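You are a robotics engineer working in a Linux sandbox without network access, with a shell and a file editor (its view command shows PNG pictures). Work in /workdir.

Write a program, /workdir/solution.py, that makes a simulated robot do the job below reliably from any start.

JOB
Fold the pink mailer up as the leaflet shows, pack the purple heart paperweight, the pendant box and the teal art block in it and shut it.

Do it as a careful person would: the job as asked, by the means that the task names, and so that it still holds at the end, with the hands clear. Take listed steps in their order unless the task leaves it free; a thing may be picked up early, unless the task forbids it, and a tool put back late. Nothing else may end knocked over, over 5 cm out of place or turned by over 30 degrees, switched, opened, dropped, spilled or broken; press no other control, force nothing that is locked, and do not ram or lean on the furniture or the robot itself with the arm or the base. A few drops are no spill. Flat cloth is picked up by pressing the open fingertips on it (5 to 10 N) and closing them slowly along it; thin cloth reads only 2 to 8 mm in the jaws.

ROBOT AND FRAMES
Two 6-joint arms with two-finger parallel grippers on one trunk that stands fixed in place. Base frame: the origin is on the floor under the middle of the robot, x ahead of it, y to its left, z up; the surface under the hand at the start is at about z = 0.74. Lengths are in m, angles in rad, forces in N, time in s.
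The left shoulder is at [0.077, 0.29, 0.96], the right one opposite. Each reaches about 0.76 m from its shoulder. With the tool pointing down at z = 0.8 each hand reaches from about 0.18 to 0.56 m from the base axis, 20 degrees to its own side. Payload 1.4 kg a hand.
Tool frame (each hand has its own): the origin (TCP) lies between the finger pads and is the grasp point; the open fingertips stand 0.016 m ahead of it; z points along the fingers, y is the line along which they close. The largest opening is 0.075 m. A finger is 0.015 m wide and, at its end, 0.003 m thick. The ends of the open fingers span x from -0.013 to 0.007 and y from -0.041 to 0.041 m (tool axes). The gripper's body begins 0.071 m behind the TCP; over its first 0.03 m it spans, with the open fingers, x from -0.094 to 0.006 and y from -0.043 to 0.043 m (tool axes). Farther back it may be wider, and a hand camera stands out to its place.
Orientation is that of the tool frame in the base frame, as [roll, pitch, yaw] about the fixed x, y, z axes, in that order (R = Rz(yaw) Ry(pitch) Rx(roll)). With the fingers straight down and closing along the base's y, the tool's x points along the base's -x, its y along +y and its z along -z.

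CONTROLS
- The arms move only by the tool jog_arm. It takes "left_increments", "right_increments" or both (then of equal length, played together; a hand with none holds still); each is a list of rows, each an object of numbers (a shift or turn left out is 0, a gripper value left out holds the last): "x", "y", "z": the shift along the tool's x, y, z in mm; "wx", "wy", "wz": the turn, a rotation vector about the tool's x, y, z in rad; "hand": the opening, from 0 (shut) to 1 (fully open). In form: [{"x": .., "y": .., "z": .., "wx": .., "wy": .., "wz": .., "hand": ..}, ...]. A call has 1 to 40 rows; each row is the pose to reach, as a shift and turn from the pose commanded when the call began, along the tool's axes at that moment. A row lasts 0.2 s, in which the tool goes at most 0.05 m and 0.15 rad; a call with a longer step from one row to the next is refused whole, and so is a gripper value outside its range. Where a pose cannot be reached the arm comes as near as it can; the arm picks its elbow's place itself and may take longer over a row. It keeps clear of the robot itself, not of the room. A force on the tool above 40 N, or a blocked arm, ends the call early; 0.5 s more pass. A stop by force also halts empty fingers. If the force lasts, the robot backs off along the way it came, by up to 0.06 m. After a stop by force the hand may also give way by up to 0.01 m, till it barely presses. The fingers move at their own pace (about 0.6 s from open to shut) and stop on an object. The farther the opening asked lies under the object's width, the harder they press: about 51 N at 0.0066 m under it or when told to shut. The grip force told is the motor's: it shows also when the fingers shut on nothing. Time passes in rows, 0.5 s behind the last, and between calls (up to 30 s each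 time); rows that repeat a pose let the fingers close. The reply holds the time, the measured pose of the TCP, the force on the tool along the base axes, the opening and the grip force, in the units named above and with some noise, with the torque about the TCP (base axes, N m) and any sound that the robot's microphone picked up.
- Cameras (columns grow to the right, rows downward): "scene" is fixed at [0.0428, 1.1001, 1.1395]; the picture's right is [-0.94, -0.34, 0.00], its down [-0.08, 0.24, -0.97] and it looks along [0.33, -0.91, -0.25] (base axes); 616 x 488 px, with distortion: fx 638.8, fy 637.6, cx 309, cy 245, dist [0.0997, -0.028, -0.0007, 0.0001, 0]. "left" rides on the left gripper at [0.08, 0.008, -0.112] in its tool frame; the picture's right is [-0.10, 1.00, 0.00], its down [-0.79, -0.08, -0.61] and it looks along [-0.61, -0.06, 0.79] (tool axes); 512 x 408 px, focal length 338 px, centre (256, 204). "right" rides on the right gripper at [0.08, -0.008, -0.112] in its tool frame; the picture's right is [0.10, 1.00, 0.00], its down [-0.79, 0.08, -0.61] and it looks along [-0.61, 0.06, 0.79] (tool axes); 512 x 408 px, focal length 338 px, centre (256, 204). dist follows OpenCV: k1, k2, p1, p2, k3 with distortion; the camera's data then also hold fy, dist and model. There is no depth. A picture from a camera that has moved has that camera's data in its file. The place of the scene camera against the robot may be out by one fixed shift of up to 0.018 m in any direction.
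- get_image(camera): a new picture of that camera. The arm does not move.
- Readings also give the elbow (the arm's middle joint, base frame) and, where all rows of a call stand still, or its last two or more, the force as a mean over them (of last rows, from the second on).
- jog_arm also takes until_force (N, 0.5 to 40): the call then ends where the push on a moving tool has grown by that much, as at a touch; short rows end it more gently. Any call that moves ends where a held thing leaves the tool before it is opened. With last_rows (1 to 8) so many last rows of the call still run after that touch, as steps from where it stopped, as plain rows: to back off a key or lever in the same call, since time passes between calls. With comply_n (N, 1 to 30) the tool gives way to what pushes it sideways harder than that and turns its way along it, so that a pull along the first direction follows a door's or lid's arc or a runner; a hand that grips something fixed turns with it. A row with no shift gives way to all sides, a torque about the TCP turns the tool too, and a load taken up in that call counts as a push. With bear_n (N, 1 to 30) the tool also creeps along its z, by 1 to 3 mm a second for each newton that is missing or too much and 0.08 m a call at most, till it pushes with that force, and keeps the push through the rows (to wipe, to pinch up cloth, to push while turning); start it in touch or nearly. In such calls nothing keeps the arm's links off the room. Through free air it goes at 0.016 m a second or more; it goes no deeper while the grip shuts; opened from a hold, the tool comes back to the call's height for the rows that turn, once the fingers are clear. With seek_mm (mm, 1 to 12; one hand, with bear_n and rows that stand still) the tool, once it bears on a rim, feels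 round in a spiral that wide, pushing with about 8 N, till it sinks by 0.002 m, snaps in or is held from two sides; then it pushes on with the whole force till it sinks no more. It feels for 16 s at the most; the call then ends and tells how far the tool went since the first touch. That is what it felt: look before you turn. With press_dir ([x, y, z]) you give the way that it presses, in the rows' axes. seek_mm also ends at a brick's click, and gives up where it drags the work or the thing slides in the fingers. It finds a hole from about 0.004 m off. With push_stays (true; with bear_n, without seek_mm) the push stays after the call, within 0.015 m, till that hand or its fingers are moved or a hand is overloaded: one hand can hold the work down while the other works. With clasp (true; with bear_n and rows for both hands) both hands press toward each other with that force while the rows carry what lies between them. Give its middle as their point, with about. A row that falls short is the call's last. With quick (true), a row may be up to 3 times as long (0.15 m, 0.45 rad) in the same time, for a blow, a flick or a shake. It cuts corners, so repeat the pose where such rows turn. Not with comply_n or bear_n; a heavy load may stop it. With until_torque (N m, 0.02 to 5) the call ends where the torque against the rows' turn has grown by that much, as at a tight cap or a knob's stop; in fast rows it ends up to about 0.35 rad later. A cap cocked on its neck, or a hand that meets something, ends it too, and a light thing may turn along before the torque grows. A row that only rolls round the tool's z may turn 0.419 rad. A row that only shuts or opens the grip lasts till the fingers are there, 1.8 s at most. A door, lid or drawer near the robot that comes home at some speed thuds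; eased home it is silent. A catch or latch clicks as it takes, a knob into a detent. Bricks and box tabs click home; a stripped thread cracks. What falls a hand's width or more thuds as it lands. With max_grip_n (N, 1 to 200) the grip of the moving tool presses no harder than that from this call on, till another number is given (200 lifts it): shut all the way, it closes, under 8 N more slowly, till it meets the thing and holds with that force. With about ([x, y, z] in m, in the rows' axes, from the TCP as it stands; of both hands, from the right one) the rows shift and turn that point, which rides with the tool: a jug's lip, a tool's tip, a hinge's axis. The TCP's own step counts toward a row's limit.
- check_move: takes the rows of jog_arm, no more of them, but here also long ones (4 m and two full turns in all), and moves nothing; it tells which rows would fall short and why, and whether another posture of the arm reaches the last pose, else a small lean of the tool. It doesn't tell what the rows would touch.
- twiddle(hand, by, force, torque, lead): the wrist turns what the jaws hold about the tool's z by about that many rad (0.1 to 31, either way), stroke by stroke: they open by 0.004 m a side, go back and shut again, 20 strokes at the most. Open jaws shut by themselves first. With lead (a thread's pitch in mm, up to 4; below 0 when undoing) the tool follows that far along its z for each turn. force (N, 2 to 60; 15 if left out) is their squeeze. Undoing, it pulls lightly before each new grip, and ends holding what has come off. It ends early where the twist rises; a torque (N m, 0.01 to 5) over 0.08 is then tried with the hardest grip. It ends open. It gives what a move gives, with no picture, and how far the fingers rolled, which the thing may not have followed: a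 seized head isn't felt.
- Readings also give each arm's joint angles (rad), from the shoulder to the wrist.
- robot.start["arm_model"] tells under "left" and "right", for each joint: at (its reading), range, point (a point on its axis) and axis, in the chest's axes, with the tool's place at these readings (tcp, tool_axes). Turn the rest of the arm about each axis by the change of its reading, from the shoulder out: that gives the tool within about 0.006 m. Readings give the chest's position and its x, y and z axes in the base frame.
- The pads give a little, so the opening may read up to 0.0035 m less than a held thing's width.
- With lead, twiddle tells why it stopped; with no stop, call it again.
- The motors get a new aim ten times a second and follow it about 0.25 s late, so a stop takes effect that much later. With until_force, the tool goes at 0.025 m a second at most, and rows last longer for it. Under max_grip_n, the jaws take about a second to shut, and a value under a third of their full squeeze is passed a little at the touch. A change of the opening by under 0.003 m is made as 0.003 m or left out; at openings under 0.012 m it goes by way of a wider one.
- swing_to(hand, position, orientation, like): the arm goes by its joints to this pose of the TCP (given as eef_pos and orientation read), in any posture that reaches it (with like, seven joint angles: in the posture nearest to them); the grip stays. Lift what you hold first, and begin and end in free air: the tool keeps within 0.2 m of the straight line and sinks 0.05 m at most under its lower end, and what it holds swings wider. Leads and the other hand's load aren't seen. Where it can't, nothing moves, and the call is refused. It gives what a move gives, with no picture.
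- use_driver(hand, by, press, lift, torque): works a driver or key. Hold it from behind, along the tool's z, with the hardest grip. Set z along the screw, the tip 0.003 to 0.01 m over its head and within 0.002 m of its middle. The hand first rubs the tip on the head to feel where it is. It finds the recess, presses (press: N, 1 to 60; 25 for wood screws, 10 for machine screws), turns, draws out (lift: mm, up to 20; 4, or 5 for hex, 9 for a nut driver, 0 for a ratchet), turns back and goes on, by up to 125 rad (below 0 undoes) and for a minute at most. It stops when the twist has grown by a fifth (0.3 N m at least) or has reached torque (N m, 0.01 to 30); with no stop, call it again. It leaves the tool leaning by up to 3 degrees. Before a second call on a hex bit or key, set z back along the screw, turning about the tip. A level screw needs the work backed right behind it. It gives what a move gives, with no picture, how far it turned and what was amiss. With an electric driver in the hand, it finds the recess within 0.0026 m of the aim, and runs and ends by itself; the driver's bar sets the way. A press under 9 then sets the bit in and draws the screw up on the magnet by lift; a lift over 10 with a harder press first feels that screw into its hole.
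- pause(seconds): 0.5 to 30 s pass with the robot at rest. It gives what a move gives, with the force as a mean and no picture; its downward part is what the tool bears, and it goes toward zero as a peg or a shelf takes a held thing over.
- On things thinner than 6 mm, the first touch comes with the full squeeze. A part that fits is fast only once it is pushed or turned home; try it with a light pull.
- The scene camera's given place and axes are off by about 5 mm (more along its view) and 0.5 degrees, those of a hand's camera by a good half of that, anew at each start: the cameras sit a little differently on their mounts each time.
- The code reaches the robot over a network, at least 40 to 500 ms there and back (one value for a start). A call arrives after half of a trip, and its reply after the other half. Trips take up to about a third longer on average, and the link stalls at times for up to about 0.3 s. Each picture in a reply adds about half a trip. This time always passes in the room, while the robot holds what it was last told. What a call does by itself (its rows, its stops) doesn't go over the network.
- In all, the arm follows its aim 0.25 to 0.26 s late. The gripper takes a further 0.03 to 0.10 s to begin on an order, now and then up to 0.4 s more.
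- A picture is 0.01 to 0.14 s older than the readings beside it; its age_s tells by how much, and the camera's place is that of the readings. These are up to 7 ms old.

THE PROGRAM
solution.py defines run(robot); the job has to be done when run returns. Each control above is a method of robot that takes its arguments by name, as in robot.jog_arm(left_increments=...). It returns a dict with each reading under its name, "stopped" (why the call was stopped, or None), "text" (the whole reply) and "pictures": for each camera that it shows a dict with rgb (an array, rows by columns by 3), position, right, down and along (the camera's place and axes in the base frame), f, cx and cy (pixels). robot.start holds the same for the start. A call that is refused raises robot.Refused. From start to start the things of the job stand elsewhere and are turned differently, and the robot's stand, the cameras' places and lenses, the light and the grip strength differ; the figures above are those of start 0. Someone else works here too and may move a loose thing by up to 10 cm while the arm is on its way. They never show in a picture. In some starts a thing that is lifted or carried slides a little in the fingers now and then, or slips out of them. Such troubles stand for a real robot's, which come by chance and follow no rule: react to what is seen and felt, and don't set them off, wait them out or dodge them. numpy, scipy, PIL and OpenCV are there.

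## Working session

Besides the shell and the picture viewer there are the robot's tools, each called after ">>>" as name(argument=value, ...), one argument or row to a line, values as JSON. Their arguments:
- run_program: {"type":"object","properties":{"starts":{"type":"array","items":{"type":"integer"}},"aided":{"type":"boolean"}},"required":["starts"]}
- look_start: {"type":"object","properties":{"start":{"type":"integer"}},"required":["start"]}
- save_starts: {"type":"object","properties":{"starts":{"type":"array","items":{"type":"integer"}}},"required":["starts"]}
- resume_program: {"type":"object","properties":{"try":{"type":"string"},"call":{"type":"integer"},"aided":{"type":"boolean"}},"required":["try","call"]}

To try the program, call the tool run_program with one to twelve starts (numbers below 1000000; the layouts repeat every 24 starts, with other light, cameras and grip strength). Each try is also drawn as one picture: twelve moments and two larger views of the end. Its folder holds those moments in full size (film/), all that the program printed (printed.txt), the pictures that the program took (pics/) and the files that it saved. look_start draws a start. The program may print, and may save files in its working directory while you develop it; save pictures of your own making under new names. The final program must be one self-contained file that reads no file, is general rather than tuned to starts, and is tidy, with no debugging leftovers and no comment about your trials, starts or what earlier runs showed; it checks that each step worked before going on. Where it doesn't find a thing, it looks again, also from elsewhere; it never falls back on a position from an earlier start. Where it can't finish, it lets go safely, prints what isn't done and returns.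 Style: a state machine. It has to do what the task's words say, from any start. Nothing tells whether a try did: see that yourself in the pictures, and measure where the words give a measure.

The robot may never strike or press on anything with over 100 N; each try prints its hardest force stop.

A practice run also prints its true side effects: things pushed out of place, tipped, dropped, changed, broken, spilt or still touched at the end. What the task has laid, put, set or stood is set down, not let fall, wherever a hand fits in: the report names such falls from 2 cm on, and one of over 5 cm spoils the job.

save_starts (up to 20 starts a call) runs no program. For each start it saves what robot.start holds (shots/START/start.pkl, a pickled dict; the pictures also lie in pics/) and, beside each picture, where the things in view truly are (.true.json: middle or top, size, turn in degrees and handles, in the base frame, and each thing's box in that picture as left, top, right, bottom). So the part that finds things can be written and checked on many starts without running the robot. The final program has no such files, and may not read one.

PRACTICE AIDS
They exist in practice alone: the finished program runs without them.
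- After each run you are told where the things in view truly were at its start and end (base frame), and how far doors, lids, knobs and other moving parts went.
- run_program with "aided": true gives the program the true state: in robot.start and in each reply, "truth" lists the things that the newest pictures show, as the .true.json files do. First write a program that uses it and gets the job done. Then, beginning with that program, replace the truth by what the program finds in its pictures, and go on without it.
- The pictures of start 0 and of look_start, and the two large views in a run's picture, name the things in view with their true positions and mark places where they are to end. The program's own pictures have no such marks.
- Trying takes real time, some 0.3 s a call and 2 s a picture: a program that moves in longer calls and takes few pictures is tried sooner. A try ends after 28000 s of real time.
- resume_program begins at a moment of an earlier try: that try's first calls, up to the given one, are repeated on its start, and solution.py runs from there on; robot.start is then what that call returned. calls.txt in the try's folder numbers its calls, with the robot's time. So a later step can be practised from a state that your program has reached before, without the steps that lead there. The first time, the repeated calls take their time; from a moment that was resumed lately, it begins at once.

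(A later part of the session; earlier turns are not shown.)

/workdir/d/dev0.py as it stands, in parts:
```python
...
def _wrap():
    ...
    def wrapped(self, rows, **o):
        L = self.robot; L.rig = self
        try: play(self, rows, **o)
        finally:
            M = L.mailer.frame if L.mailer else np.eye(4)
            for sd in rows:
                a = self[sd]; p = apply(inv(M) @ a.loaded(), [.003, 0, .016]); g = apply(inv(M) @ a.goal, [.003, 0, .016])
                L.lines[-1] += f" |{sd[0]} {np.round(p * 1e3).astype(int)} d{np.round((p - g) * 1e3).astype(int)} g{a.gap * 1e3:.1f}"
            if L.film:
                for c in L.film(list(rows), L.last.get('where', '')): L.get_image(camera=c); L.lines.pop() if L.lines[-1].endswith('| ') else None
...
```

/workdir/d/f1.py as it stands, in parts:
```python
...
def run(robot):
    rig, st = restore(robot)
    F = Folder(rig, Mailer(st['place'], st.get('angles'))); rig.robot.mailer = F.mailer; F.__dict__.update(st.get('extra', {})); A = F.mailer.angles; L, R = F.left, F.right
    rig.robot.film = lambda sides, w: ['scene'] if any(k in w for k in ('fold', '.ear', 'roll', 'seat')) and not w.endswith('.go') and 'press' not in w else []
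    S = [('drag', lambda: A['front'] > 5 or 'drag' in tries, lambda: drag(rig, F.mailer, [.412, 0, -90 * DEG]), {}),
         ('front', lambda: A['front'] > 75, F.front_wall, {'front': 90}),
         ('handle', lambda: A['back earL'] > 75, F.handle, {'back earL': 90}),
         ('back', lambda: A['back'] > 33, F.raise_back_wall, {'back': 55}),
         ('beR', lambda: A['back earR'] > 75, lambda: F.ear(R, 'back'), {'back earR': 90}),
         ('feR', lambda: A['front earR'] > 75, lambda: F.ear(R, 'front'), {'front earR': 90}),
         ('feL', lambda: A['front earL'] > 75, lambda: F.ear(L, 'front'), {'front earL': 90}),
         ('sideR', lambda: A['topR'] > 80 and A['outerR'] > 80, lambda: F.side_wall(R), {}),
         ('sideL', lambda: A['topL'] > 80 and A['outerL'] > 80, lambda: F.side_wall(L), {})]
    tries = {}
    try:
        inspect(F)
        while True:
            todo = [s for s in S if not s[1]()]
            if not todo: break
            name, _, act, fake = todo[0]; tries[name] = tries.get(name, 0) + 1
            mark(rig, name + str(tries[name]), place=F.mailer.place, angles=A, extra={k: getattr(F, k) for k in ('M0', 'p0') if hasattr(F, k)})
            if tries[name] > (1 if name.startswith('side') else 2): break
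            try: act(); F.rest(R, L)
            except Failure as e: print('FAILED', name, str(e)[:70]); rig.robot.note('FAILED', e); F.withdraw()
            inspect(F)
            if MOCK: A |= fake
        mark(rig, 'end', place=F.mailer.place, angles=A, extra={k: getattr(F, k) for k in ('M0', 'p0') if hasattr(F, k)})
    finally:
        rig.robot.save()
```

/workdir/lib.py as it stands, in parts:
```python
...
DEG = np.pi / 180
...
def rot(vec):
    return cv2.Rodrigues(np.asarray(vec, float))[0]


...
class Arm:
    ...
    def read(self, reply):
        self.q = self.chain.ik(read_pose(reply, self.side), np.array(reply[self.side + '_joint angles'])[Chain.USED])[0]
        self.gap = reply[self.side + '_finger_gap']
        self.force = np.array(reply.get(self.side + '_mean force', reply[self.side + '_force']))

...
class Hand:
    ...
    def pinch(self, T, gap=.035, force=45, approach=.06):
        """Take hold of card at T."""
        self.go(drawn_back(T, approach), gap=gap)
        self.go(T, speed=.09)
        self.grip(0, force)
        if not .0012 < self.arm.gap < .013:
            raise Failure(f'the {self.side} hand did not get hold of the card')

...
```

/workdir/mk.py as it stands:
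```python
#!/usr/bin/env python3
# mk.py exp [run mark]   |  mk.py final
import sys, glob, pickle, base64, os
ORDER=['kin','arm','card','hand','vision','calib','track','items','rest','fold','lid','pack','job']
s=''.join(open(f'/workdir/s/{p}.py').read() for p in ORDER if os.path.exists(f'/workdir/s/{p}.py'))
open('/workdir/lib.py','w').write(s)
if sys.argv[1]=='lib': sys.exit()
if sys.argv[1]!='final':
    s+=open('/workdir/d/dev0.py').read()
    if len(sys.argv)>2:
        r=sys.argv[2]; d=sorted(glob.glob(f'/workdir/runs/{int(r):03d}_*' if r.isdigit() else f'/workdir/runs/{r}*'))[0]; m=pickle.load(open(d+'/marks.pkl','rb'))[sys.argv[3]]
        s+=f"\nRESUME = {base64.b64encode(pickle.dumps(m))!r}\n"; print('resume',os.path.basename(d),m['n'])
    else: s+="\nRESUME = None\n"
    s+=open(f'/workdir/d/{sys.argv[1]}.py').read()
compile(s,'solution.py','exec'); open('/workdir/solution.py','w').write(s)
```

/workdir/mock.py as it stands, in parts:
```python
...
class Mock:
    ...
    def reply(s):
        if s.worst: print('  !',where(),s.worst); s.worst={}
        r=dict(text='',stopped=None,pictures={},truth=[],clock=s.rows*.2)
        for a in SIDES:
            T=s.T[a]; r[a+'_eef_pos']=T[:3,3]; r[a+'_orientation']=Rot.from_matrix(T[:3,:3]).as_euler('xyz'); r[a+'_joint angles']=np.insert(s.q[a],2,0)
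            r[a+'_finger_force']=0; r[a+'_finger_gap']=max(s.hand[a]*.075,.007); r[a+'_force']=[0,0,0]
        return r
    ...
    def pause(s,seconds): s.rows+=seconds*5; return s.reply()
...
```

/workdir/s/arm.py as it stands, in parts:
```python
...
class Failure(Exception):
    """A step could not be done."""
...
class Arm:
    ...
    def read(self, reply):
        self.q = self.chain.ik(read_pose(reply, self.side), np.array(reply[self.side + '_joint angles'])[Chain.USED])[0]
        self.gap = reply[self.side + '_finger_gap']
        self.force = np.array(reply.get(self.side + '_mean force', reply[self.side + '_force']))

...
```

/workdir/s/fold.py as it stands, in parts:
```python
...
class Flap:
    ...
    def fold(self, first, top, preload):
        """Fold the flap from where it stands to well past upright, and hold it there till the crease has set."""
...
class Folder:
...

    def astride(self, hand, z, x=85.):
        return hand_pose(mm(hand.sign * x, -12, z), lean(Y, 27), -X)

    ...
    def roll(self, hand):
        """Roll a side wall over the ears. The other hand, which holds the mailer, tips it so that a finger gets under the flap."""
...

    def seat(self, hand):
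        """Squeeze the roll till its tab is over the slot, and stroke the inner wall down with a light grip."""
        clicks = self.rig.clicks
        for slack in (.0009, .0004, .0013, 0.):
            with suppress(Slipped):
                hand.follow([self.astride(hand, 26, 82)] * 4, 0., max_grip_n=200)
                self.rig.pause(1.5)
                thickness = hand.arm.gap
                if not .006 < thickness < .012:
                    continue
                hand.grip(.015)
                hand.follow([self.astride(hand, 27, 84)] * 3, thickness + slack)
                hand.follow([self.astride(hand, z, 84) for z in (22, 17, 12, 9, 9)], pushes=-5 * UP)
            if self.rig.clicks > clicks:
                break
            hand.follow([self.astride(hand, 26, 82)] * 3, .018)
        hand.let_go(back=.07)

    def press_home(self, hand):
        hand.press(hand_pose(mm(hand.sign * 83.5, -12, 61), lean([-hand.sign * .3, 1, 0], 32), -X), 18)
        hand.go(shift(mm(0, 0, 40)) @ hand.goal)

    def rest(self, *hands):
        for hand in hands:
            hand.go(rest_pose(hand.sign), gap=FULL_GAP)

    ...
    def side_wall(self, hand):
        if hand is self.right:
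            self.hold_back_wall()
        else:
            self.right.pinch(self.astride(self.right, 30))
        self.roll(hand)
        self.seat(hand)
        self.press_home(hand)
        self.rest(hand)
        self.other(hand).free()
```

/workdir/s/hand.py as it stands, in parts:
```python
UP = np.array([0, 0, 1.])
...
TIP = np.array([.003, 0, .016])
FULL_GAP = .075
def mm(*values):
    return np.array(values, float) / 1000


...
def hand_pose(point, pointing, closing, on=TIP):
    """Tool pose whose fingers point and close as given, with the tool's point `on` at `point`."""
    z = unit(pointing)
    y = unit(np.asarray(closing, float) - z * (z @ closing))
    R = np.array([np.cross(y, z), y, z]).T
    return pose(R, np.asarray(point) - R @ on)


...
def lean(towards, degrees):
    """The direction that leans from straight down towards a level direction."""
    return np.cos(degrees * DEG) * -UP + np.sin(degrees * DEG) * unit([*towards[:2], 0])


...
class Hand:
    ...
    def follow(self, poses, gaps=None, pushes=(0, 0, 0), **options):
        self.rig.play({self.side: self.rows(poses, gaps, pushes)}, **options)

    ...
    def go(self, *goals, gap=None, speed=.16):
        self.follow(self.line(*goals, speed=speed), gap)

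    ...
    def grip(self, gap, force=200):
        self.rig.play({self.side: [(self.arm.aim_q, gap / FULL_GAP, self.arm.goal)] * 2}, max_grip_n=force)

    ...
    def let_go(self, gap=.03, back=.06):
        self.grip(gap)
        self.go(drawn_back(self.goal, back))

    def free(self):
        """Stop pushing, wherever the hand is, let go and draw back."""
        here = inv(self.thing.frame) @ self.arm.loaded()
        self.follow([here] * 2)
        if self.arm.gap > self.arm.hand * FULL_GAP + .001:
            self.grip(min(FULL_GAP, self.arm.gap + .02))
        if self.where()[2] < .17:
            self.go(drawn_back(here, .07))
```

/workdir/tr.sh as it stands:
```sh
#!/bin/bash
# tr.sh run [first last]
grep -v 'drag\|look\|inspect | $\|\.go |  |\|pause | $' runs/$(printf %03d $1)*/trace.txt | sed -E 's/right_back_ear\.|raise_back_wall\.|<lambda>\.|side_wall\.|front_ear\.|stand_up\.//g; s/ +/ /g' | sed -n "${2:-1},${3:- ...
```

```bash
cd /workdir; ./tr.sh 61
```

```text
MARK beR1 167
 170 298 ear.hold_front_wall.pinch.grip | M=403,7,-89,t0 |l [-45 -57 41] d[0 0 1] g2.5
 171 299 ear.hold_front_wall | F=89 M=403,5,-89,t0 |l [-43 -50 41] d[2 2 1] g2.5
 174 309 ear | B=28 beR=137 |r [56 53 39] d[ 0 -3 1] g0.0
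 177 322 ear.go | beR=82 |r [119 33 93] d[ 0 1 -1] g0.0
 178 324 ear.rest.go | B=35 |r [165 -70 214] d[ 0 0 -1] g75.0
 179 325 ear.free | |l [-45 -51 41] d[-1 -1 0] g2.5
 181 327 ear.free.grip | F=82 |l [-45 -51 41] d[-1 -2 -1] g22.5
MARK feR1 188
 191 341 ear.hold_front_wall.pinch.grip | M=401,5,-89,t0 |l [-45 -56 41] d[0 1 1] g2.5
 192 342 ear.hold_front_wall | F=89 M=402,3,-89,t0 |l [-44 -48 41] d[1 3 1] g2.5
 195 352 ear | feR=158 |r [ 60 -34 35] d[ 5 6 -1] g0.0
 198 364 ear.go | feR=94 |r [121 -21 85] d[ 1 -1 -2] g0.0
 200 368 ear.free | M=403,2,-89,t0 |l [-44 -48 42] d[0 0 1] g2.5
 202 370 ear.free.grip | F=83 M=403,3,-89,t0 |l [-44 -48 41] d[0 0 1] g22.5
MARK feL1 209
 212 384 ear.hold_front_wall.pinch.grip | M=402,2,-89,t0 |r [ 46 -57 40] d[1 0 0] g2.5
 213 385 ear.hold_front_wall | F=89 M=402,4,-89,t0 |r [ 44 -50 40] d[-1 2 0] g2.5
 216 395 ear | feL=158 |l [-61 -34 35] d[-6 6 -2] g0.0
 219 408 ear.go | feL=95 |l [-121 -20 83] d[-1 0 -3] g0.0
 221 412 ear.free | |r [ 44 -51 41] d[ 0 -1 0] g2.5
 223 413 ear.free.grip | F=83 |r [ 44 -51 41] d[ 0 -1 1] g22.7
MARK sideR1 230
 233 427 hold_back_wall.pinch.grip | M=403,2,-89,t0 |l [-86 64 42] d[-1 0 0] g2.1
 234 430 hold_back_wall.turn_back_wall | beL=86 B=85 M=401,3,-86,t0 |l [-86 23 32] d[-1 -4 -4] g2.1
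 236 436 roll.go | oL=6 M=404,4,-85,t6 |l [-93 26 34] d[-3 -2 -2] g2.1
 237 438 roll.go | M=405,6,-85,t6 |r [198 -13 13] d[ 1 -1 -1] g0.0
 238 439 roll | oL=1 oR=9 tR=5 iR=5 M=403,4,-84,t0 |l [-88 24 32] d[-3 -4 -4] g2.1
 240 442 roll | oR=83 tR=8 iR=7 |r [ 94 -14 109] d[ 2 -2 -1] g0.0
 242 448 roll | oR=90 beR=90 tR=85 iR=80 feR=93 M=402,5,-85,t0 |r [80 -7 24] d[-4 5 7] g19.7
 244 450 seat | beL=88 tR=70 iR=110 feR=90 M=400,7,-87,t0 |r [ 83 -12 25] d[ 1 0 -1] g8.6
 247 453 seat.grip | iR=103 |r [ 81 -12 25] d[-1 0 -1] g14.7
 249 456 seat | iR=110 M=399,7,-87,t0 |r [ 82 -13 25] d[-2 -1 -2] g9.5
 251 458 seat | F=87 tR=82 iR=99 heard: click |r [ 83 -11 11] d[-1 1 2] g9.7
 253 460 seat.let_go.grip | |r [ 87 -16 6] d[ 3 -4 -3] g29.4
 257 465 press_home.press | |r [ 85 -11 62] d[2 1 1] g0.0
 258 466 press_home.press | |r [ 84 -12 63] d[0 0 2] g0.0
 260 471 rest.go | M=400,7,-87,t0 |r [166 -70 216] d[1 0 1] g75.0
 261 472 free | M=399,7,-87,t0 |l [-90 23 31] d[-1 -1 -1] g2.1
 262 473 free.grip | |l [-89 23 32] d[-1 -1 0] g22.1
MARK sideL1 268
 271 487 pinch.grip | |r [ 85 -13 30] d[ 0 -1 0] g8.8
 272 491 roll.go | M=400,7,-87,t0 |l [-238 -12 15] d[-1 0 0] g0.0
 273 493 roll.go | M=400,6,-87,t7 |r [ 89 -13 31] d[ 0 -1 0] g8.8
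 275 496 roll | oL=8 tL=5 iL=4 M=400,6,-87,t1 |r [ 84 -12 31] d[-1 0 1] g8.8
 277 499 roll | oL=82 tL=7 iL=7 M=401,6,-87,t1 |l [-93 -14 108] d[-2 -2 -1] g0.0
 279 505 roll | oL=90 tL=90 iL=72 beL=91 feL=90 M=401,6,-87,t0 |l [-80 -7 25] d[4 5 8] g19.9
 281 507 seat | tL=79 iL=87 M=401,6,-87,t1 |l [-79 -8 28] d[3 4 2] g16.8
 283 509 seat.pause | tL=77 iL=91
 284 511 seat | tL=68 iL=112 M=401,5,-87,t0 |l [-83 -9 27] d[-1 3 1] g8.6
 287 514 seat.grip | iL=103 M=401,6,-87,t0 |l [-81 -9 27] d[1 3 1] g14.7
 289 516 seat | iL=112 |l [-84 -9 28] d[0 3 1] g8.4
 291 518 seat | STOP stopped in row 5 (left hand): the force on the tool passed its limit at 45 N (the readings are from after the stop); th
 # FAILED stopped in row 5 (left hand): the force on the tool passed its limit at 45 N (the readings are from after the stop); the commanded
 293 520 withdraw.free | |r [ 86 -11 30] d[0 0 0] g8.8
 294 521 withdraw.free.grip | tR=80 M=401,5,-87,t0 |r [ 86 -11 30] d[0 0 0] g28.8
 296 524 withdraw.free | |l [-85 -8 26] d[0 0 0] g8.4
 297 526 withdraw.free.go | M=364,7,-88,t2 |l [-86 -46 79] d[-2 -5 -8] g8.4
 298 528 withdraw.rest.go | B=88 |r [167 -71 212] d[ 2 -1 -3] g74.8
 299 532 withdraw.rest.go | oL=52 tL=49 iL=66 M=366,5,-90,t0 |l [-165 -70 210] d[ 0 0 -5] g74.3
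MARK sideL2 302
MARK end 302
```

```bash
cd /workdir; cat > tmp/p.py <<'EOF'
p='s/fold.py'; s=open(p).read()
a=s.index("    def seat("); b=s.index("    def rest(")
s=s[:a]+'''    def reroll(self, hand):
        """Gather a side wall that has sprung half open between the open fingers."""
        h = hand.sign

        def at(x, z, tilt, gap):
            turn = rot(Y * h * tilt * DEG)
            return hand_pose(mm(h * x, -12, z), turn @ lean(Y, 27), turn @ -X, TIP - [0, h * gap / 2, 0])

        hand.go(at(160, 100, 32, FULL_GAP), at(150, 30, 32, FULL_GAP), gap=FULL_GAP)
        hand.go(at(90, 33, 32, FULL_GAP), speed=.06)
        steps = np.linspace(0, 1, 14)
        gaps = np.interp(steps, [0, .5, 1], [FULL_GAP, .052, .018])
        hand.follow([at(90, np.interp(s, [.5, 1], [33, 22]), np.interp(s, [0, .5], [32, 0]), gap) for s, gap in zip(steps, gaps)], gaps)

    def seat(self, hand):
        """Squeeze the roll till its tab is over the slot, and stroke the inner wall down with a light grip till the tab clicks."""
        clicks = self.rig.clicks
        for force in (5, 8, 3, 6, 10, 5):
            with suppress(Failure):
                hand.follow([self.astride(hand, 26, 82)] * 4, 0., max_grip_n=200)
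                self.rig.pause(1.5)
                if hand.arm.gap < .012:
                    hand.grip(.014, force)
                    hand.follow([self.astride(hand, 28, 84)] * 8, 0.)
                    hand.follow([self.astride(hand, z, 84) for z in (24, 20, 16, 12, 9, 9)], pushes=-4 * UP)
            if self.rig.clicks > clicks:
                break
            hand.follow([self.astride(hand, 26, 82)] * 3, .018)
        hand.let_go(back=.07)

'''+s[b:]
s=s.replace("""        self.roll(hand)
        self.seat(hand)
        self.press_home(hand)
""","""        if self.mailer.angles['outer' + hand.tag] < 25:
            self.roll(hand)
        else:
            self.reroll(hand)
        self.seat(hand)
""")
open(p,'w').write(s)
p='s/hand.py'; s=open(p).read()
s=s.replace("if self.arm.gap > self.arm.hand * FULL_GAP + .001:","if .001 < self.arm.gap < .02:").replace("self.grip(min(FULL_GAP, self.arm.gap + .02))","self.grip(self.arm.gap + .02)")
open(p,'w').write(s)
p='d/dev0.py'; s=open(p).read()
s=s.replace("g{a.gap * 1e3:.1f}\"","g{a.gap * 1e3:.1f}/{L.last.get(sd + '_finger_force', 0):.0f} F{np.linalg.norm(a.force):.0f}\"")
open(p,'w').write(s)
p='d/f1.py'; s=open(p).read()
s=s.replace("A['topR'] > 80","A['topR'] > 77").replace("A['topL'] > 80","A['topL'] > 77")
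open(p,'w').write(s)
EOF
./py tmp/p.py; ./py mk.py f1 61 sideL2; ./py mock.py | grep  'FAIL\|reroll' | cut -c1-200 | head -12; ./py mock.py ff | cut -c1-160 | head
```

```text
resume 061_start0 302
  ! <lambda>.side_wall.reroll.go {'l outerL~finger': 1, 'l topL~finger': 0, 'l innerL~finger': 0}
  ! <lambda>.side_wall.reroll {'l topL~finger': 1, 'l innerL~finger': 0, 'arms j5-j5': 3, 'l front earL~finger': 3}
time 53.800000000000004 calls 386
```

>>> resume_program(
  try="061_start0",
  call=302,
  aided=true,
)

```text
start 0: the program ran to its end; ended at 679 s after 100 calls; force stops 3, the hardest at 46 N; side effects: none; picture: runs/062_start0/film.png
truly, at the start (base frame, m): pink mailer middle [0.405, -0.06, 0.741], turned -68.0 degrees; purple heart paperweight middle [0.484, 0.293, 0.748], turned 101.0 degrees; pink mailer inside top [0.408, -0.058, 0.743], turned -68.0 degrees; pendant box middle [0.691, 0.121, 0.748], turned 87.0 degrees; teal art block middle [0.436, -0.408, 0.748], turned 35.0 degrees; pink mailer front wall middle [0.33, -0.089, 0.741], turned to 0.0 degrees (shut 90.0, open 0.0); pink mailer right front ear middle [0.371, -0.189, 0.741], turned to -0.0 degrees (shut 90.0, open 0.0); pink mailer left inner wall middle [0.337, 0.109, 0.741], turned to -0.0 degrees (shut 90.0, open 0.0); pink mailer left wall top middle [0.349, 0.08, 0.741], turned to -0.0 degrees (shut 90.0, open 0.0); pink mailer left outer wall middle [0.361, 0.05, 0.741], turned to -0.0 degrees (shut 90.0, open 0.0); pink mailer left front ear middle [0.291, 0.011, 0.741], turned to -0.0 degrees (shut 90.0, open 0.0); pink mailer right outer wall middle [0.448, -0.169, 0.741], turned to -0.0 degrees (shut 90.0, open 0.0); pink mailer right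 wall top middle [0.46, -0.199, 0.741], turned to -0.0 degrees (shut 90.0, open 0.0); pink mailer left back ear middle [0.438, 0.069, 0.741], turned to 0.0 degrees (shut 90.0, open 0.0); pink mailer right inner wall middle [0.472, -0.228, 0.741], turned to -0.0 degrees (shut 90.0, open 0.0); pink mailer back wall middle [0.479, -0.03, 0.741], turned to -0.0 degrees (shut 90.0, open 0.0)
truly, at the end (base frame, m): pink mailer middle [0.332, -0.029, 0.741], turned -89.0 degrees; purple heart paperweight middle [0.484, 0.293, 0.748], turned 101.0 degrees; pink mailer inside top [0.336, -0.029, 0.743], turned -89.0 degrees; pendant box middle [0.691, 0.121, 0.748], turned 87.0 degrees; teal art block middle [0.436, -0.408, 0.748], turned 35.0 degrees; pink mailer right lid wing middle [0.391, -0.126, 0.85], turned to 0.1 degrees (shut 90.0, open 0.0); pink mailer tuck flap middle [0.393, -0.028, 0.924], turned to -0.0 degrees (shut 90.0, open 0.0); pink mailer right wall top middle [0.334, -0.114, 0.8], turned to 78.6 degrees (shut 90.0, open 0.0); pink mailer left lid wing middle [0.387, 0.07, 0.85], turned to 0.1 degrees (shut 90.0, open 0.0); pink mailer left inner wall middle [0.329, 0.113, 0.777], turned to 83.9 degrees (shut 90.0, open 0.0); pink mailer lid middle [0.389, -0.028, 0.849], turned to -0.6 degrees (shut 90.0, open 0.0); pink mailer right inner wall middle [0.334, -0.11, 0.773], turned to 100.5 degrees (shut 90.0, open 0.0); pink mailer right outer wall middle [0.334, -0.117, 0.771], turned to 89.6 degrees (shut 90.0, open 0.0); pink mailer right back ear middle [0.364, -0.113, 0.77], turned to 89.4 degrees (shut 90.0, open 0.0); pink mailer left wall top middle [0.329, 0.12, 0.749], turned to 21.8 degrees (shut 90.0, open 0.0); pink mailer left front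 ear middle [0.301, 0.054, 0.769], turned to 94.8 degrees (shut 90.0, open 0.0)
truly, parts that move: pink mailer front wall turns from 90 (shut) to 0 (open) degrees: 0 at the start, 0 to 89.7 on the way, 89.7 at the end; pink mailer right front ear turns from 90 (shut) to 0 (open) degrees: -0 at the start, -1.2 to 157.9 on the way, 89.4 at the end; pink mailer left inner wall turns from 90 (shut) to 0 (open) degrees: -0 at the start, -0 to 143.2 on the way, 83.9 at the end; pink mailer left wall top turns from 90 (shut) to 0 (open) degrees: -0 at the start, -6.8 to 90 on the way, 21.8 at the end; pink mailer left outer wall turns from 90 (shut) to 0 (open) degrees: -0 at the start, -20.1 to 90.5 on the way, 6.2 at the end; pink mailer left front ear turns from 90 (shut) to 0 (open) degrees: -0 at the start, -1.2 to 158.5 on the way, 94.8 at the end; pink mailer right outer wall turns from 90 (shut) to 0 (open) degrees: -0 at the start, -0 to 90.5 on the way, 89.6 at the end; pink mailer right wall top turns from 90 (shut) to 0 (open) degrees: -0 at the start, -0 to 84.7 on the way, 78.6 at the end
305 oL=52 tL=49 iL=66 beL=90 feL=89 B=88 F=89 oR=90 beR=89 tR=80 iR=99 feR=89 (0.366, 0.005, -90.0, 0)
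STOP 369 <lambda>.side_wall.seat stopped in row 6 (left hand): the force on the tool passed its limit at 43 N (the readings
384 oL=52 tL=22 iL=84 beL=89 feL=89 B=88 F=90 oR=90 beR=89 tR=76 iR=103 feR=89 (0.366, 0.007, -89.0, 0)
STOP 391 <lambda>.side_wall.reroll stopped in row 7 (right hand): the force on the tool passed its limit at 46 N (the reading
FAILED sideR stopped in row 7 (right hand): the force on the tool passed its limit 
402 oL=6 tL=22 iL=84 beL=100 feL=95 B=87 F=90 oR=90 beR=89 tR=79 iR=100 feR=89 (0.332, -0.029, -89.0, 0)
```

```bash
cd /workdir; ./tr.sh 62
```

```text
MARK sideL1 305
 308 540 pinch.grip | M=367,4,-90,t0 |r [ 85 -14 30] d[ 0 -2 0] g8.6/44 F1
 309 544 reroll.go | iR=101 |l [-118 -16 44] d[ 0 -4 -6] g74.3/0 F1
 310 546 reroll.go | oL=75 |l [-63 -16 44] d[-5 -4 -9] g74.5/1 F3
 311 550 reroll | oL=88 tL=-6 iL=140 M=369,5,-90,t0 |l [-72 -11 20] d[ 9 1 -2] g40.9/46 F7
 312 0 reroll | M=369,7,-90,t0
 313 552 seat | iL=143 tR=78 iR=102 M=369,11,-90,t0 |l [-78 -11 20] d[ 4 1 -6] g39.7/40 F6
 314 0 seat | M=368,12,-90,t0
 315 555 seat.pause | oL=90 tL=16 iL=138 M=368,16,-90,t3
 316 556 seat | tL=50 iL=120 M=366,11,-90,t2 |l [-87 -18 18] d[-5 -6 -8] g17.6/0 F2
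 318 559 seat | tL=57 iL=123 M=367,10,-90,t2 |l [-90 -18 18] d[-8 -6 -8] g8.4/51 F0
 321 567 seat.grip | tL=52 iL=121 M=367,9,-90,t2 |l [-87 -17 18] d[-5 -5 -8] g14.5/1 F0
 323 570 seat | tL=58 |l [-89 -17 19] d[-5 -5 -9] g9.5/6 F2
 325 572 seat | tL=60 M=367,6,-89,t0 |l [-86 -16 4] d[-2 -4 -5] g9.2/5 F8
 326 0 seat | iL=119
 327 574 seat | tL=49 M=367,7,-90,t1 |l [-82 -14 20] d[ 0 -2 -6] g18.3/2 F1
 329 576 seat | tL=57 iL=122 M=367,6,-90,t1 |l [-86 -15 20] d[-4 -3 -6] g8.4/36 F1
 332 580 seat.grip | tL=53 iL=120 |l [-84 -15 20] d[-2 -3 -6] g14.5/1 F1
 334 583 seat | tL=58 iL=121 |l [-86 -14 21] d[-2 -2 -7] g8.6/22 F1
 336 585 seat | tL=61 iL=118 M=367,5,-90,t0 |l [-89 -15 10] d[-5 -3 1] g8.8/23 F32
 338 587 seat | tL=50 M=367,6,-90,t0 |l [-83 -15 18] d[-1 -3 -8] g17.8/0 F1
 340 589 seat | tL=57 iL=123 M=367,5,-90,t1 |l [-86 -15 18] d[-4 -3 -8] g8.2/51 F1
 343 593 seat.grip | tL=51 M=367,5,-90,t0 |l [-83 -15 19] d[-1 -3 -7] g14.5/1 F1
 345 596 seat | tL=58 iL=121 M=367,6,-90,t1 |l [-86 -15 21] d[-2 -3 -7] g9.5/7 F2
 347 599 seat | tL=60 iL=119 M=367,5,-90,t0 |l [-86 -14 5] d[-2 -2 -4] g9.2/5 F9
 349 600 seat | tL=49 M=367,7,-90,t1 |l [-82 -15 18] d[ 0 -3 -8] g18.5/1 F2
 351 603 seat | tL=57 iL=123 |l [-87 -16 18] d[-5 -4 -8] g8.2/51 F3
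 354 611 seat.grip | tL=52 iL=121 |l [-84 -16 19] d[-2 -4 -7] g14.5/1 F1
 356 614 seat | tL=59 M=367,6,-90,t1 |l [-87 -16 20] d[-3 -4 -8] g8.8/11 F2
 358 616 seat | tL=61 iL=119 M=367,5,-90,t0 |l [-87 -14 6] d[-3 -2 -3] g9.0/12 F16
 360 618 seat | tL=51 M=366,8,-89,t1 |l [-83 -15 18] d[-1 -3 -8] g18.1/1 F2
 362 620 seat | tL=57 iL=122 M=366,7,-89,t1 |l [-86 -15 18] d[-4 -3 -8] g8.4/40 F2
 365 624 seat.grip | tL=53 iL=120 |l [-84 -15 18] d[-2 -3 -8] g14.5/1 F2
 367 628 seat | tL=58 iL=122 |l [-87 -15 22] d[-3 -3 -6] g8.4/28 F2
 369 630 seat | tL=60 iL=119 M=367,6,-89,t0 STOP stopped in row 6 (left hand): the force on the tool passed its limit at 43 N (the readings 
 370 0 seat | M=367,6,-90,t0
 371 632 seat | tL=51 M=366,6,-89,t0 |l [-83 -14 19] d[-1 -2 -7] g17.6/1 F2
 373 634 seat.let_go.grip | tL=45 iL=115 |l [-82 -14 20] d[ 0 -2 -6] g29.6/0 F1
 375 635 seat.let_go.go | oL=52 tL=22 iL=85 M=366,7,-89,t0 |l [-84 -46 82] d[-2 -3 -7] g29.6/0 F2
 377 640 free | |r [ 83 -13 30] d[0 0 0] g8.6/44 F1
 378 641 free.grip | |r [ 84 -13 30] d[0 0 0] g28.8/0 F0
MARK sideR1 384
 385 651 hold_back_wall.pinch.go | tL=26 iL=94 M=379,0,-88,t0 |l [-82 7 63] d[3 5 3] g34.4/0 F5
 386 652 hold_back_wall.pinch.go | oL=47 iL=92 beL=96 feL=92 M=390,-6,-76,t41 |l [-88 31 37] d[-3 5 1] g34.7/0 F1
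 387 654 hold_back_wall.pinch.grip | oL=28 tL=8 iL=82 beL=86 M=362,-50,-90,t29 |l [-86 26 32] d[-1 0 -4] g2.1/51 F2
 388 656 hold_back_wall.turn_back_wall | tL=-1 iL=90 M=361,-50,-90,t29 |l [-85 26 33] d[ 0 2 -2] g2.1/51 F11
 389 660 reroll.go | oL=20 M=362,-55,-90,t20 |r [119 -12 51] d[1 0 1] g74.5/0 F1
 390 662 reroll.go | oL=22 iL=95 beR=91 tR=76 M=362,-34,-89,t22 |r [ 68 -11 50] d[10 1 -3] g75.0/2 F15
 391 664 reroll | oL=20 tL=11 iL=92 beR=89 M=361,-5,-88,t20 STOP stopped in row 7 (right hand): the force on the tool passed its limit at 46
 392 0 reroll | oL=14 M=362,-9,-88,t14
 # FAILED stopped in row 7 (right hand): the force on the tool passed its limit at 46 N (the readings are from after the stop); the commande
 393 666 withdraw.free | M=361,-7,-88,t14 |r [ 84 -15 41] d[13 -2 -2] g25.8/50 F2
 394 667 withdraw.free.go | oL=-18 tL=22 iL=108 feL=107 M=351,-39,-95,t20 |r [114 -33 97] d[34 11 -7] g25.6/48 F19
 395 669 withdraw.free | oL=-20 tL=25 iL=106 feL=105 tR=78 M=348,-42,-95,t20 |l [-81 25 36] d[ 5 -6 -4] g2.1/51 F9
 396 670 withdraw.free.grip | oL=-17 tL=31 beL=98 iR=101 M=340,-35,-93,t19 |l [-80 27 37] d[ 6 -4 -3] g22.3/0 F5
 397 672 withdraw.free.go | oL=-0 tL=38 iL=110 beL=102 feL=100 M=327,-17,-90,t15 |l [-78 -20 86] d[8 3 2] g22.3/0 F1
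 398 675 withdraw.rest.go | oL=6 tL=22 iL=84 beL=100 feL=95 M=332,-29,-89,t0 |r [168 -70 215] d[3 0 0] g75.0/0 F1
MARK sideL2 402
MARK end 402
```

```bash
cd /workdir; cat > tmp/p.py <<'EOF'
p='s/fold.py'; s=open(p).read()
a=s.index("        steps = np.linspace(0, 1, 14)"); b=s.index("    def rest(")
s=s[:a]+'''        steps = np.linspace(0, 3, 18)
        gaps = np.interp(steps, [0, 1, 2, 3], [FULL_GAP, .046, .038, .018])
        hand.follow([at(90, np.interp(s, [2, 3], [33, 22]), np.interp(s, [1, 2], [32, 0]), gap) for s, gap in zip(steps, gaps)], gaps)

    def seat(self, hand):
        """Squeeze the roll till its tab is over the slot, and stroke the inner wall down with a light grip till the tab clicks."""
        clicks = self.rig.clicks
        for attempt in range(5):
            with suppress(Failure):
                self.squeeze(hand)
                for force in (4, 3, 3, 2):
                    hand.grip(.014, force + attempt % 2)
                    hand.follow([self.astride(hand, 28, 84)] * 8, 0.)
                    if hand.arm.squeeze < 12:
                        hand.follow([self.astride(hand, z, 84) for z in (24, 20, 16, 12, 9, 9)], pushes=-4 * UP)
                        break
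            if self.rig.clicks > clicks:
                break
            hand.follow([self.astride(hand, 26, 82)] * 3, .018)
        hand.let_go(back=.07)

    def squeeze(self, hand):
        for _ in range(3):
            hand.follow([self.astride(hand, 26, 82)] * 4, 0., max_grip_n=200)
            self.rig.pause(1.5)
            if hand.arm.gap < .012:
                return
        raise Failure('the side wall does not close up')

'''+s[b:]
s=s.replace("""    def astride(self, hand, z, x=85.):
        return hand_pose(mm(hand.sign * x, -12, z), lean(Y, 27), -X)""","""    def astride(self, hand, z, x=85., y=-12, tilt=27):
        return hand_pose(mm(hand.sign * x, y, z), lean(Y, tilt), -X)""")
s=s.replace("self.right.pinch(self.astride(self.right, 30))","self.right.pinch(self.astride(self.right, 36, y=10, tilt=HT))")
s="HT = 47\n"+s
open(p,'w').write(s)
p='s/arm.py'; s=open(p).read()
s=s.replace("self.gap = reply[self.side + '_finger_gap']","self.gap, self.squeeze = reply[self.side + '_finger_gap'], reply[self.side + '_finger_force']")
open(p,'w').write(s)
p='d/f1.py'; s=open(p).read()
s=s.replace("A['topR'] > 77","A['topR'] > 72").replace("A['topL'] > 77","A['topL'] > 72")
open(p,'w').write(s)
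EOF
./py tmp/p.py; for t in 8 27 47; do sed -i -E "s/^HT = .*/HT = $t/" s/fold.py; ./py mk.py f1 61 sideL1; ./py mock.py | grep  'FAIL\|arms\| r [^~]*~[ps]\|.r .*cam' | cut -c1-200 | sort | uniq | head -5; done
```

```text
resume 061_start0 268
resume 061_start0 268
  ! <lambda>.side_wall.roll {'arms j5-j5': 11, 'l front earL~finger': 5}
  ! <lambda>.side_wall.seat {'arms j5-j5': 22, 'l outerL~finger': 1, 'l topL~finger': 3}
  ! <lambda>.side_wall.seat.grip {'arms j5-j5': 22, 'l front earL~finger': 4, 'l outerL~finger': 0, 'l topL~finger': 1, 'l innerL~finger': 5}
  ! <lambda>.side_wall.seat.let_go.go {'arms j5-j5': 22}
  ! <lambda>.side_wall.seat.let_go.grip {'arms j5-j5': 22}
resume 061_start0 268
```

```bash
cd /workdir; sed -i -e '/^HT = /d' -e 's/tilt=HT/tilt=47/' s/fold.py; ./py mk.py f1 61 sideL1
```

```text
resume 061_start0 268
```

>>> resume_program(
  try="061_start0",
  call=268,
  aided=true,
)

```text
start 0: the program ran to its end; ended at 548 s after 48 calls; force stops 0; side effects: none; picture: runs/063_start0/film.png
truly, at the start (base frame, m): pink mailer middle [0.405, -0.06, 0.741], turned -68.0 degrees; purple heart paperweight middle [0.484, 0.293, 0.748], turned 101.0 degrees; pink mailer inside top [0.408, -0.058, 0.743], turned -68.0 degrees; pendant box middle [0.691, 0.121, 0.748], turned 87.0 degrees; teal art block middle [0.436, -0.408, 0.748], turned 35.0 degrees; pink mailer front wall middle [0.33, -0.089, 0.741], turned to 0.0 degrees (shut 90.0, open 0.0); pink mailer right front ear middle [0.371, -0.189, 0.741], turned to -0.0 degrees (shut 90.0, open 0.0); pink mailer left inner wall middle [0.337, 0.109, 0.741], turned to -0.0 degrees (shut 90.0, open 0.0); pink mailer left wall top middle [0.349, 0.08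, 0.741], turned to -0.0 degrees (shut 90.0, open 0.0); pink mailer left outer wall middle [0.361, 0.05, 0.741], turned to -0.0 degrees (shut 90.0, open 0.0); pink mailer left front ear middle [0.291, 0.011, 0.741], turned to -0.0 degrees (shut 90.0, open 0.0); pink mailer right outer wall middle [0.448, -0.169, 0.741], turned to -0.0 degrees (shut 90.0, open 0.0); pink mailer right wall top middle [0.46, -0.199, 0.741], turned to -0.0 degrees (shut 90.0, open 0.0); pink mailer left back ear middle [0.438, 0.069, 0.741], turned to 0.0 degrees (shut 90.0, open 0.0); pink mailer right inner wall middle [0.472, -0.228, 0.741], turned to -0.0 degrees (shut 90.0, open 0.0); pink mailer back wall middle [0.479, -0.03, 0.741], turned to -0.0 degrees (shut 90.0, open 0.0)
truly, at the end (base frame, m): pink mailer middle [0.402, 0.006, 0.741], turned -87.0 degrees; purple heart paperweight middle [0.484, 0.293, 0.748], turned 101.0 degrees; pink mailer inside top [0.406, 0.006, 0.743], turned -87.0 degrees; pendant box middle [0.691, 0.121, 0.748], turned 87.0 degrees; teal art block middle [0.436, -0.408, 0.748], turned 35.0 degrees; pink mailer right lid wing middle [0.46, -0.089, 0.85], turned to 0.1 degrees (shut 90.0, open 0.0); pink mailer left lid wing middle [0.45, 0.107, 0.85], turned to 0.1 degrees (shut 90.0, open 0.0); pink mailer right wall top middle [0.406, -0.079, 0.8], turned to 79.8 degrees (shut 90.0, open 0.0); pink mailer left wall top middle [0.398, 0.091, 0.8], turned to 80.8 degrees (shut 90.0, open 0.0); pink mailer tuck flap middle [0.456, 0.009, 0.925], turned to -0.0 degrees (shut 90.0, open 0.0); pink mailer right outer wall middle [0.406, -0.082, 0.771], turned to 89.6 degrees (shut 90.0, open 0.0); pink mailer right inner wall middle [0.406, -0.075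, 0.773], turned to 99.4 degrees (shut 90.0, open 0.0); pink mailer left outer wall middle [0.398, 0.094, 0.771], turned to 89.6 degrees (shut 90.0, open 0.0); pink mailer left inner wall middle [0.398, 0.087, 0.772], turned to 98.4 degrees (shut 90.0, open 0.0); pink mailer right back ear middle [0.435, -0.078, 0.769], turned to 89.4 degrees (shut 90.0, open 0.0); pink mailer left back ear middle [0.427, 0.092, 0.769], turned to 89.8 degrees (shut 90.0, open 0.0)
truly, parts that move: pink mailer front wall turns from 90 (shut) to 0 (open) degrees: 0 at the start, 0 to 89.5 on the way, 89.3 at the end; pink mailer right front ear turns from 90 (shut) to 0 (open) degrees: -0 at the start, -1.2 to 157.9 on the way, 89.4 at the end; pink mailer left inner wall turns from 90 (shut) to 0 (open) degrees: -0 at the start, -0 to 112.2 on the way, 98.4 at the end; pink mailer left wall top turns from 90 (shut) to 0 (open) degrees: -0 at the start, -0 to 89.3 on the way, 80.8 at the end; pink mailer left outer wall turns from 90 (shut) to 0 (open) degrees: -0 at the start, -0 to 90.4 on the way, 89.6 at the end; pink mailer left front ear turns from 90 (shut) to 0 (open) degrees: -0 at the start, -1.2 to 158.5 on the way, 89.5 at the end; pink mailer right outer wall turns from 90 (shut) to 0 (open) degrees: -0 at the start, -0 to 90.4 on the way, 89.6 at the end; pink mailer right wall top turns from 90 (shut) to 0 (open) degrees: -0 at the start, -0 to 84.7 on the way, 79.8 at the end
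271 beL=88 feL=95 B=87 F=88 oR=90 beR=90 tR=81 iR=98 feR=89 (0.399, 0.007, -87.0, 0)
316 oL=90 tL=81 iL=98 beL=90 feL=90 B=89 F=89 oR=90 beR=89 tR=80 iR=99 feR=89 (0.402, 0.006, -87.0, 0)
```

```bash
cd /workdir; ./tr.sh 63
```

```text
MARK sideL1 271
 274 489 pinch.grip | M=400,7,-87,t0 |r [85 9 36] d[ 0 -1 0] g8.8/41 F0
 276 494 roll.go | M=399,6,-86,t7 |r [90 9 35] d[ 1 -1 -1] g8.8/41 F4
 277 496 roll.go | M=400,6,-86,t7 |l [-196 -13 15] d[ 1 -1 1] g0.0/38 F1
 278 497 roll | oL=8 tL=5 iL=4 M=400,6,-87,t1 |r [84 10 36] d[-1 0 0] g8.8/40 F10
 280 501 roll | oL=81 tL=8 iL=7 M=401,6,-87,t0 |l [-94 -12 109] d[-2 0 -1] g0.0/37 F1
 282 506 roll | oL=90 tL=89 iL=73 beL=90 feL=91 |l [-80 -8 25] d[4 4 8] g19.9/16 F19
 284 508 seat.squeeze | tL=78 iL=89 M=401,6,-87,t1 |l [-79 -8 28] d[3 4 2] g16.4/33 F4
 286 511 seat.squeeze.pause | tL=68 iL=112 feL=90 M=401,5,-87,t0
 287 512 seat.grip | tL=70 iL=103 |l [-81 -9 27] d[1 3 1] g14.1/1 F1
 289 515 seat | iL=110 |l [-83 -9 28] d[1 3 0] g8.8/24 F1
 291 516 seat.grip | iL=104 |l [-82 -9 28] d[2 3 0] g13.9/1 F1
 293 519 seat | iL=110 |l [-83 -9 29] d[1 3 1] g8.8/23 F1
 295 521 seat.grip | |l [-85 -10 28] d[-1 2 0] g13.9/0 F0
 297 524 seat | |l [-84 -10 28] d[0 2 0] g8.8/25 F0
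 299 526 seat.grip | |l [-85 -11 28] d[-1 1 0] g13.9/0 F1
 301 529 seat | M=401,6,-87,t0 |l [-83 -12 28] d[1 0 0] g9.9/1 F0
 303 531 seat | tL=81 iL=100 B=89 M=401,5,-87,t0 heard: click |l [-87 -13 18] d[-3 -1 9] g8.8/27 F34
 305 533 seat.let_go.grip | |l [-87 -15 8] d[-3 -3 -1] g29.8/0 F6
 309 539 free | M=402,6,-87,t0 |r [86 10 36] d[ 0 -1 0] g8.8/41 F1
 310 540 free.grip | |r [86 10 36] d[ 0 -1 0] g28.8/0 F0
MARK end 316
```

```bash
cd /workdir; cat > tmp/p.py <<'EOF'
p='s/fold.py'; s=open(p).read()
a=s.index("        for attempt in range(5):"); b=s.index("            if self.rig.clicks > clicks:")
s=s[:a]+'''        for force in (6, 9, 4, 7, 11):
            with suppress(Failure):
                self.squeeze(hand)
                for _ in range(4):
                    hand.follow([self.astride(hand, 26, 84)] * 3, max_grip_n=force)
                    if hand.arm.squeeze < force + 4:
                        break
                hand.follow([self.astride(hand, z, 84) for z in (23, 20, 16, 12, 9, 9)], pushes=-4 * UP)
'''+s[b:]
open(p,'w').write(s)
EOF
./py tmp/p.py;  ./py mk.py f1 61 sideL1
```

```text
resume 061_start0 268
```

>>> resume_program(
  try="061_start0",
  call=268,
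  aided=true,
)

```text
start 0: the program ran to its end; ended at 531 s after 34 calls; force stops 0; side effects: none; picture: runs/064_start0/film.png
truly, at the start (base frame, m): pink mailer middle [0.405, -0.06, 0.741], turned -68.0 degrees; purple heart paperweight middle [0.484, 0.293, 0.748], turned 101.0 degrees; pink mailer inside top [0.408, -0.058, 0.743], turned -68.0 degrees; pendant box middle [0.691, 0.121, 0.748], turned 87.0 degrees; teal art block middle [0.436, -0.408, 0.748], turned 35.0 degrees; pink mailer front wall middle [0.33, -0.089, 0.741], turned to 0.0 degrees (shut 90.0, open 0.0); pink mailer right front ear middle [0.371, -0.189, 0.741], turned to -0.0 degrees (shut 90.0, open 0.0); pink mailer left inner wall middle [0.337, 0.109, 0.741], turned to -0.0 degrees (shut 90.0, open 0.0); pink mailer left wall top middle [0.349, 0.08, 0.741], turned to -0.0 degrees (shut 90.0, open 0.0); pink mailer left outer wall middle [0.361, 0.05, 0.741], turned to -0.0 degrees (shut 90.0, open 0.0); pink mailer left front ear middle [0.291, 0.011, 0.741], turned to -0.0 degrees (shut 90.0, open 0.0); pink mailer right outer wall middle [0.448, -0.169, 0.741], turned to -0.0 degrees (shut 90.0, open 0.0); pink mailer right wall top middle [0.46, -0.199, 0.741], turned to -0.0 degrees (shut 90.0, open 0.0); pink mailer left back ear middle [0.438, 0.069, 0.741], turned to 0.0 degrees (shut 90.0, open 0.0); pink mailer right inner wall middle [0.472, -0.228, 0.741], turned to -0.0 degrees (shut 90.0, open 0.0); pink mailer back wall middle [0.479, -0.03, 0.741], turned to -0.0 degrees (shut 90.0, open 0.0)
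truly, at the end (base frame, m): pink mailer middle [0.402, 0.007, 0.741], turned -87.0 degrees; purple heart paperweight middle [0.484, 0.293, 0.748], turned 101.0 degrees; pink mailer inside top [0.406, 0.007, 0.743], turned -87.0 degrees; pendant box middle [0.691, 0.121, 0.748], turned 87.0 degrees; teal art block middle [0.436, -0.408, 0.748], turned 35.0 degrees; pink mailer left lid wing middle [0.45, 0.108, 0.85], turned to 0.1 degrees (shut 90.0, open 0.0); pink mailer right lid wing middle [0.46, -0.088, 0.85], turned to 0.1 degrees (shut 90.0, open 0.0); pink mailer right wall top middle [0.406, -0.078, 0.8], turned to 79.7 degrees (shut 90.0, open 0.0); pink mailer left wall top middle [0.397, 0.092, 0.8], turned to 84.0 degrees (shut 90.0, open 0.0); pink mailer tuck flap middle [0.456, 0.01, 0.925], turned to -0.0 degrees (shut 90.0, open 0.0); pink mailer right outer wall middle [0.406, -0.081, 0.771], turned to 89.6 degrees (shut 90.0, open 0.0); pink mailer left outer wall middle [0.397, 0.095, 0.771], turned to 89.5 degrees (shut 90.0, open 0.0); pink mailer right inner wall middle [0.406, -0.074, 0.773], turned to 99.5 degrees (shut 90.0, open 0.0); pink mailer left inner wall middle [0.398, 0.088, 0.772], turned to 95.3 degrees (shut 90.0, open 0.0); pink mailer right back ear middle [0.435, -0.076, 0.769], turned to 89.4 degrees (shut 90.0, open 0.0); pink mailer left back ear middle [0.427, 0.094, 0.769], turned to 89.4 degrees (shut 90.0, open 0.0)
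truly, parts that move: pink mailer front wall turns from 90 (shut) to 0 (open) degrees: 0 at the start, 0 to 89.3 on the way, 89.3 at the end; pink mailer right front ear turns from 90 (shut) to 0 (open) degrees: -0 at the start, -0 to -0 on the way, -0 at the end; pink mailer left inner wall turns from 90 (shut) to 0 (open) degrees: -0 at the start, -0 to 111.1 on the way, 95.3 at the end; pink mailer left wall top turns from 90 (shut) to 0 (open) degrees: -0 at the start, -0 to 87.8 on the way, 84 at the end; pink mailer left outer wall turns from 90 (shut) to 0 (open) degrees: -0 at the start, -0 to 90.2 on the way, 89.5 at the end; pink mailer left front ear turns from 90 (shut) to 0 (open) degrees: -0 at the start, -0 to 94.6 on the way, 89.4 at the end; pink mailer right outer wall turns from 90 (shut) to 0 (open) degrees: -0 at the start, -0 to 90.3 on the way, 89.6 at the end; pink mailer right wall top turns from 90 (shut) to 0 (open) degrees: -0 at the start, -0 to 81 on the way, 79.7 at the end
271 beL=88 feL=95 B=87 F=88 oR=90 beR=90 tR=81 iR=98 feR=89 (0.399, 0.007, -87.0, 0)
302 oL=90 tL=84 iL=95 beL=89 feL=89 B=89 F=89 oR=90 beR=89 tR=80 iR=100 feR=89 (0.402, 0.007, -87.0, 0)
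```

```bash
cd /workdir; ./tr.sh 64 7
```

```text
 282 506 roll | oL=90 tL=88 iL=75 beL=91 feL=91 M=400,7,-87,t0 |l [-81 -7 25] d[3 5 8] g19.7/15 F18
 284 508 seat.squeeze | tL=69 iL=111 feL=90 M=400,6,-87,t0 |l [-84 -9 26] d[-2 3 0] g8.4/51 F2
 287 512 seat | |l [-84 -9 27] d[0 3 1] g9.0/9 F2
 289 515 seat | tL=85 iL=96 heard: click |l [-85 -6 12] d[-1 6 3] g9.5/4 F7
 291 516 seat.let_go.grip | |l [-88 -16 7] d[-4 -4 -2] g30.4/0 F2
 294 521 rest.go | B=89 |l [-167 -70 214] d[-2 0 -1] g74.5/0 F1
 295 522 free | M=402,7,-87,t0 |r [85 12 38] d[0 0 0] g8.8/41 F1
 296 524 free.grip | |r [85 12 38] d[0 0 0] g28.8/0 F0
MARK end 302
```

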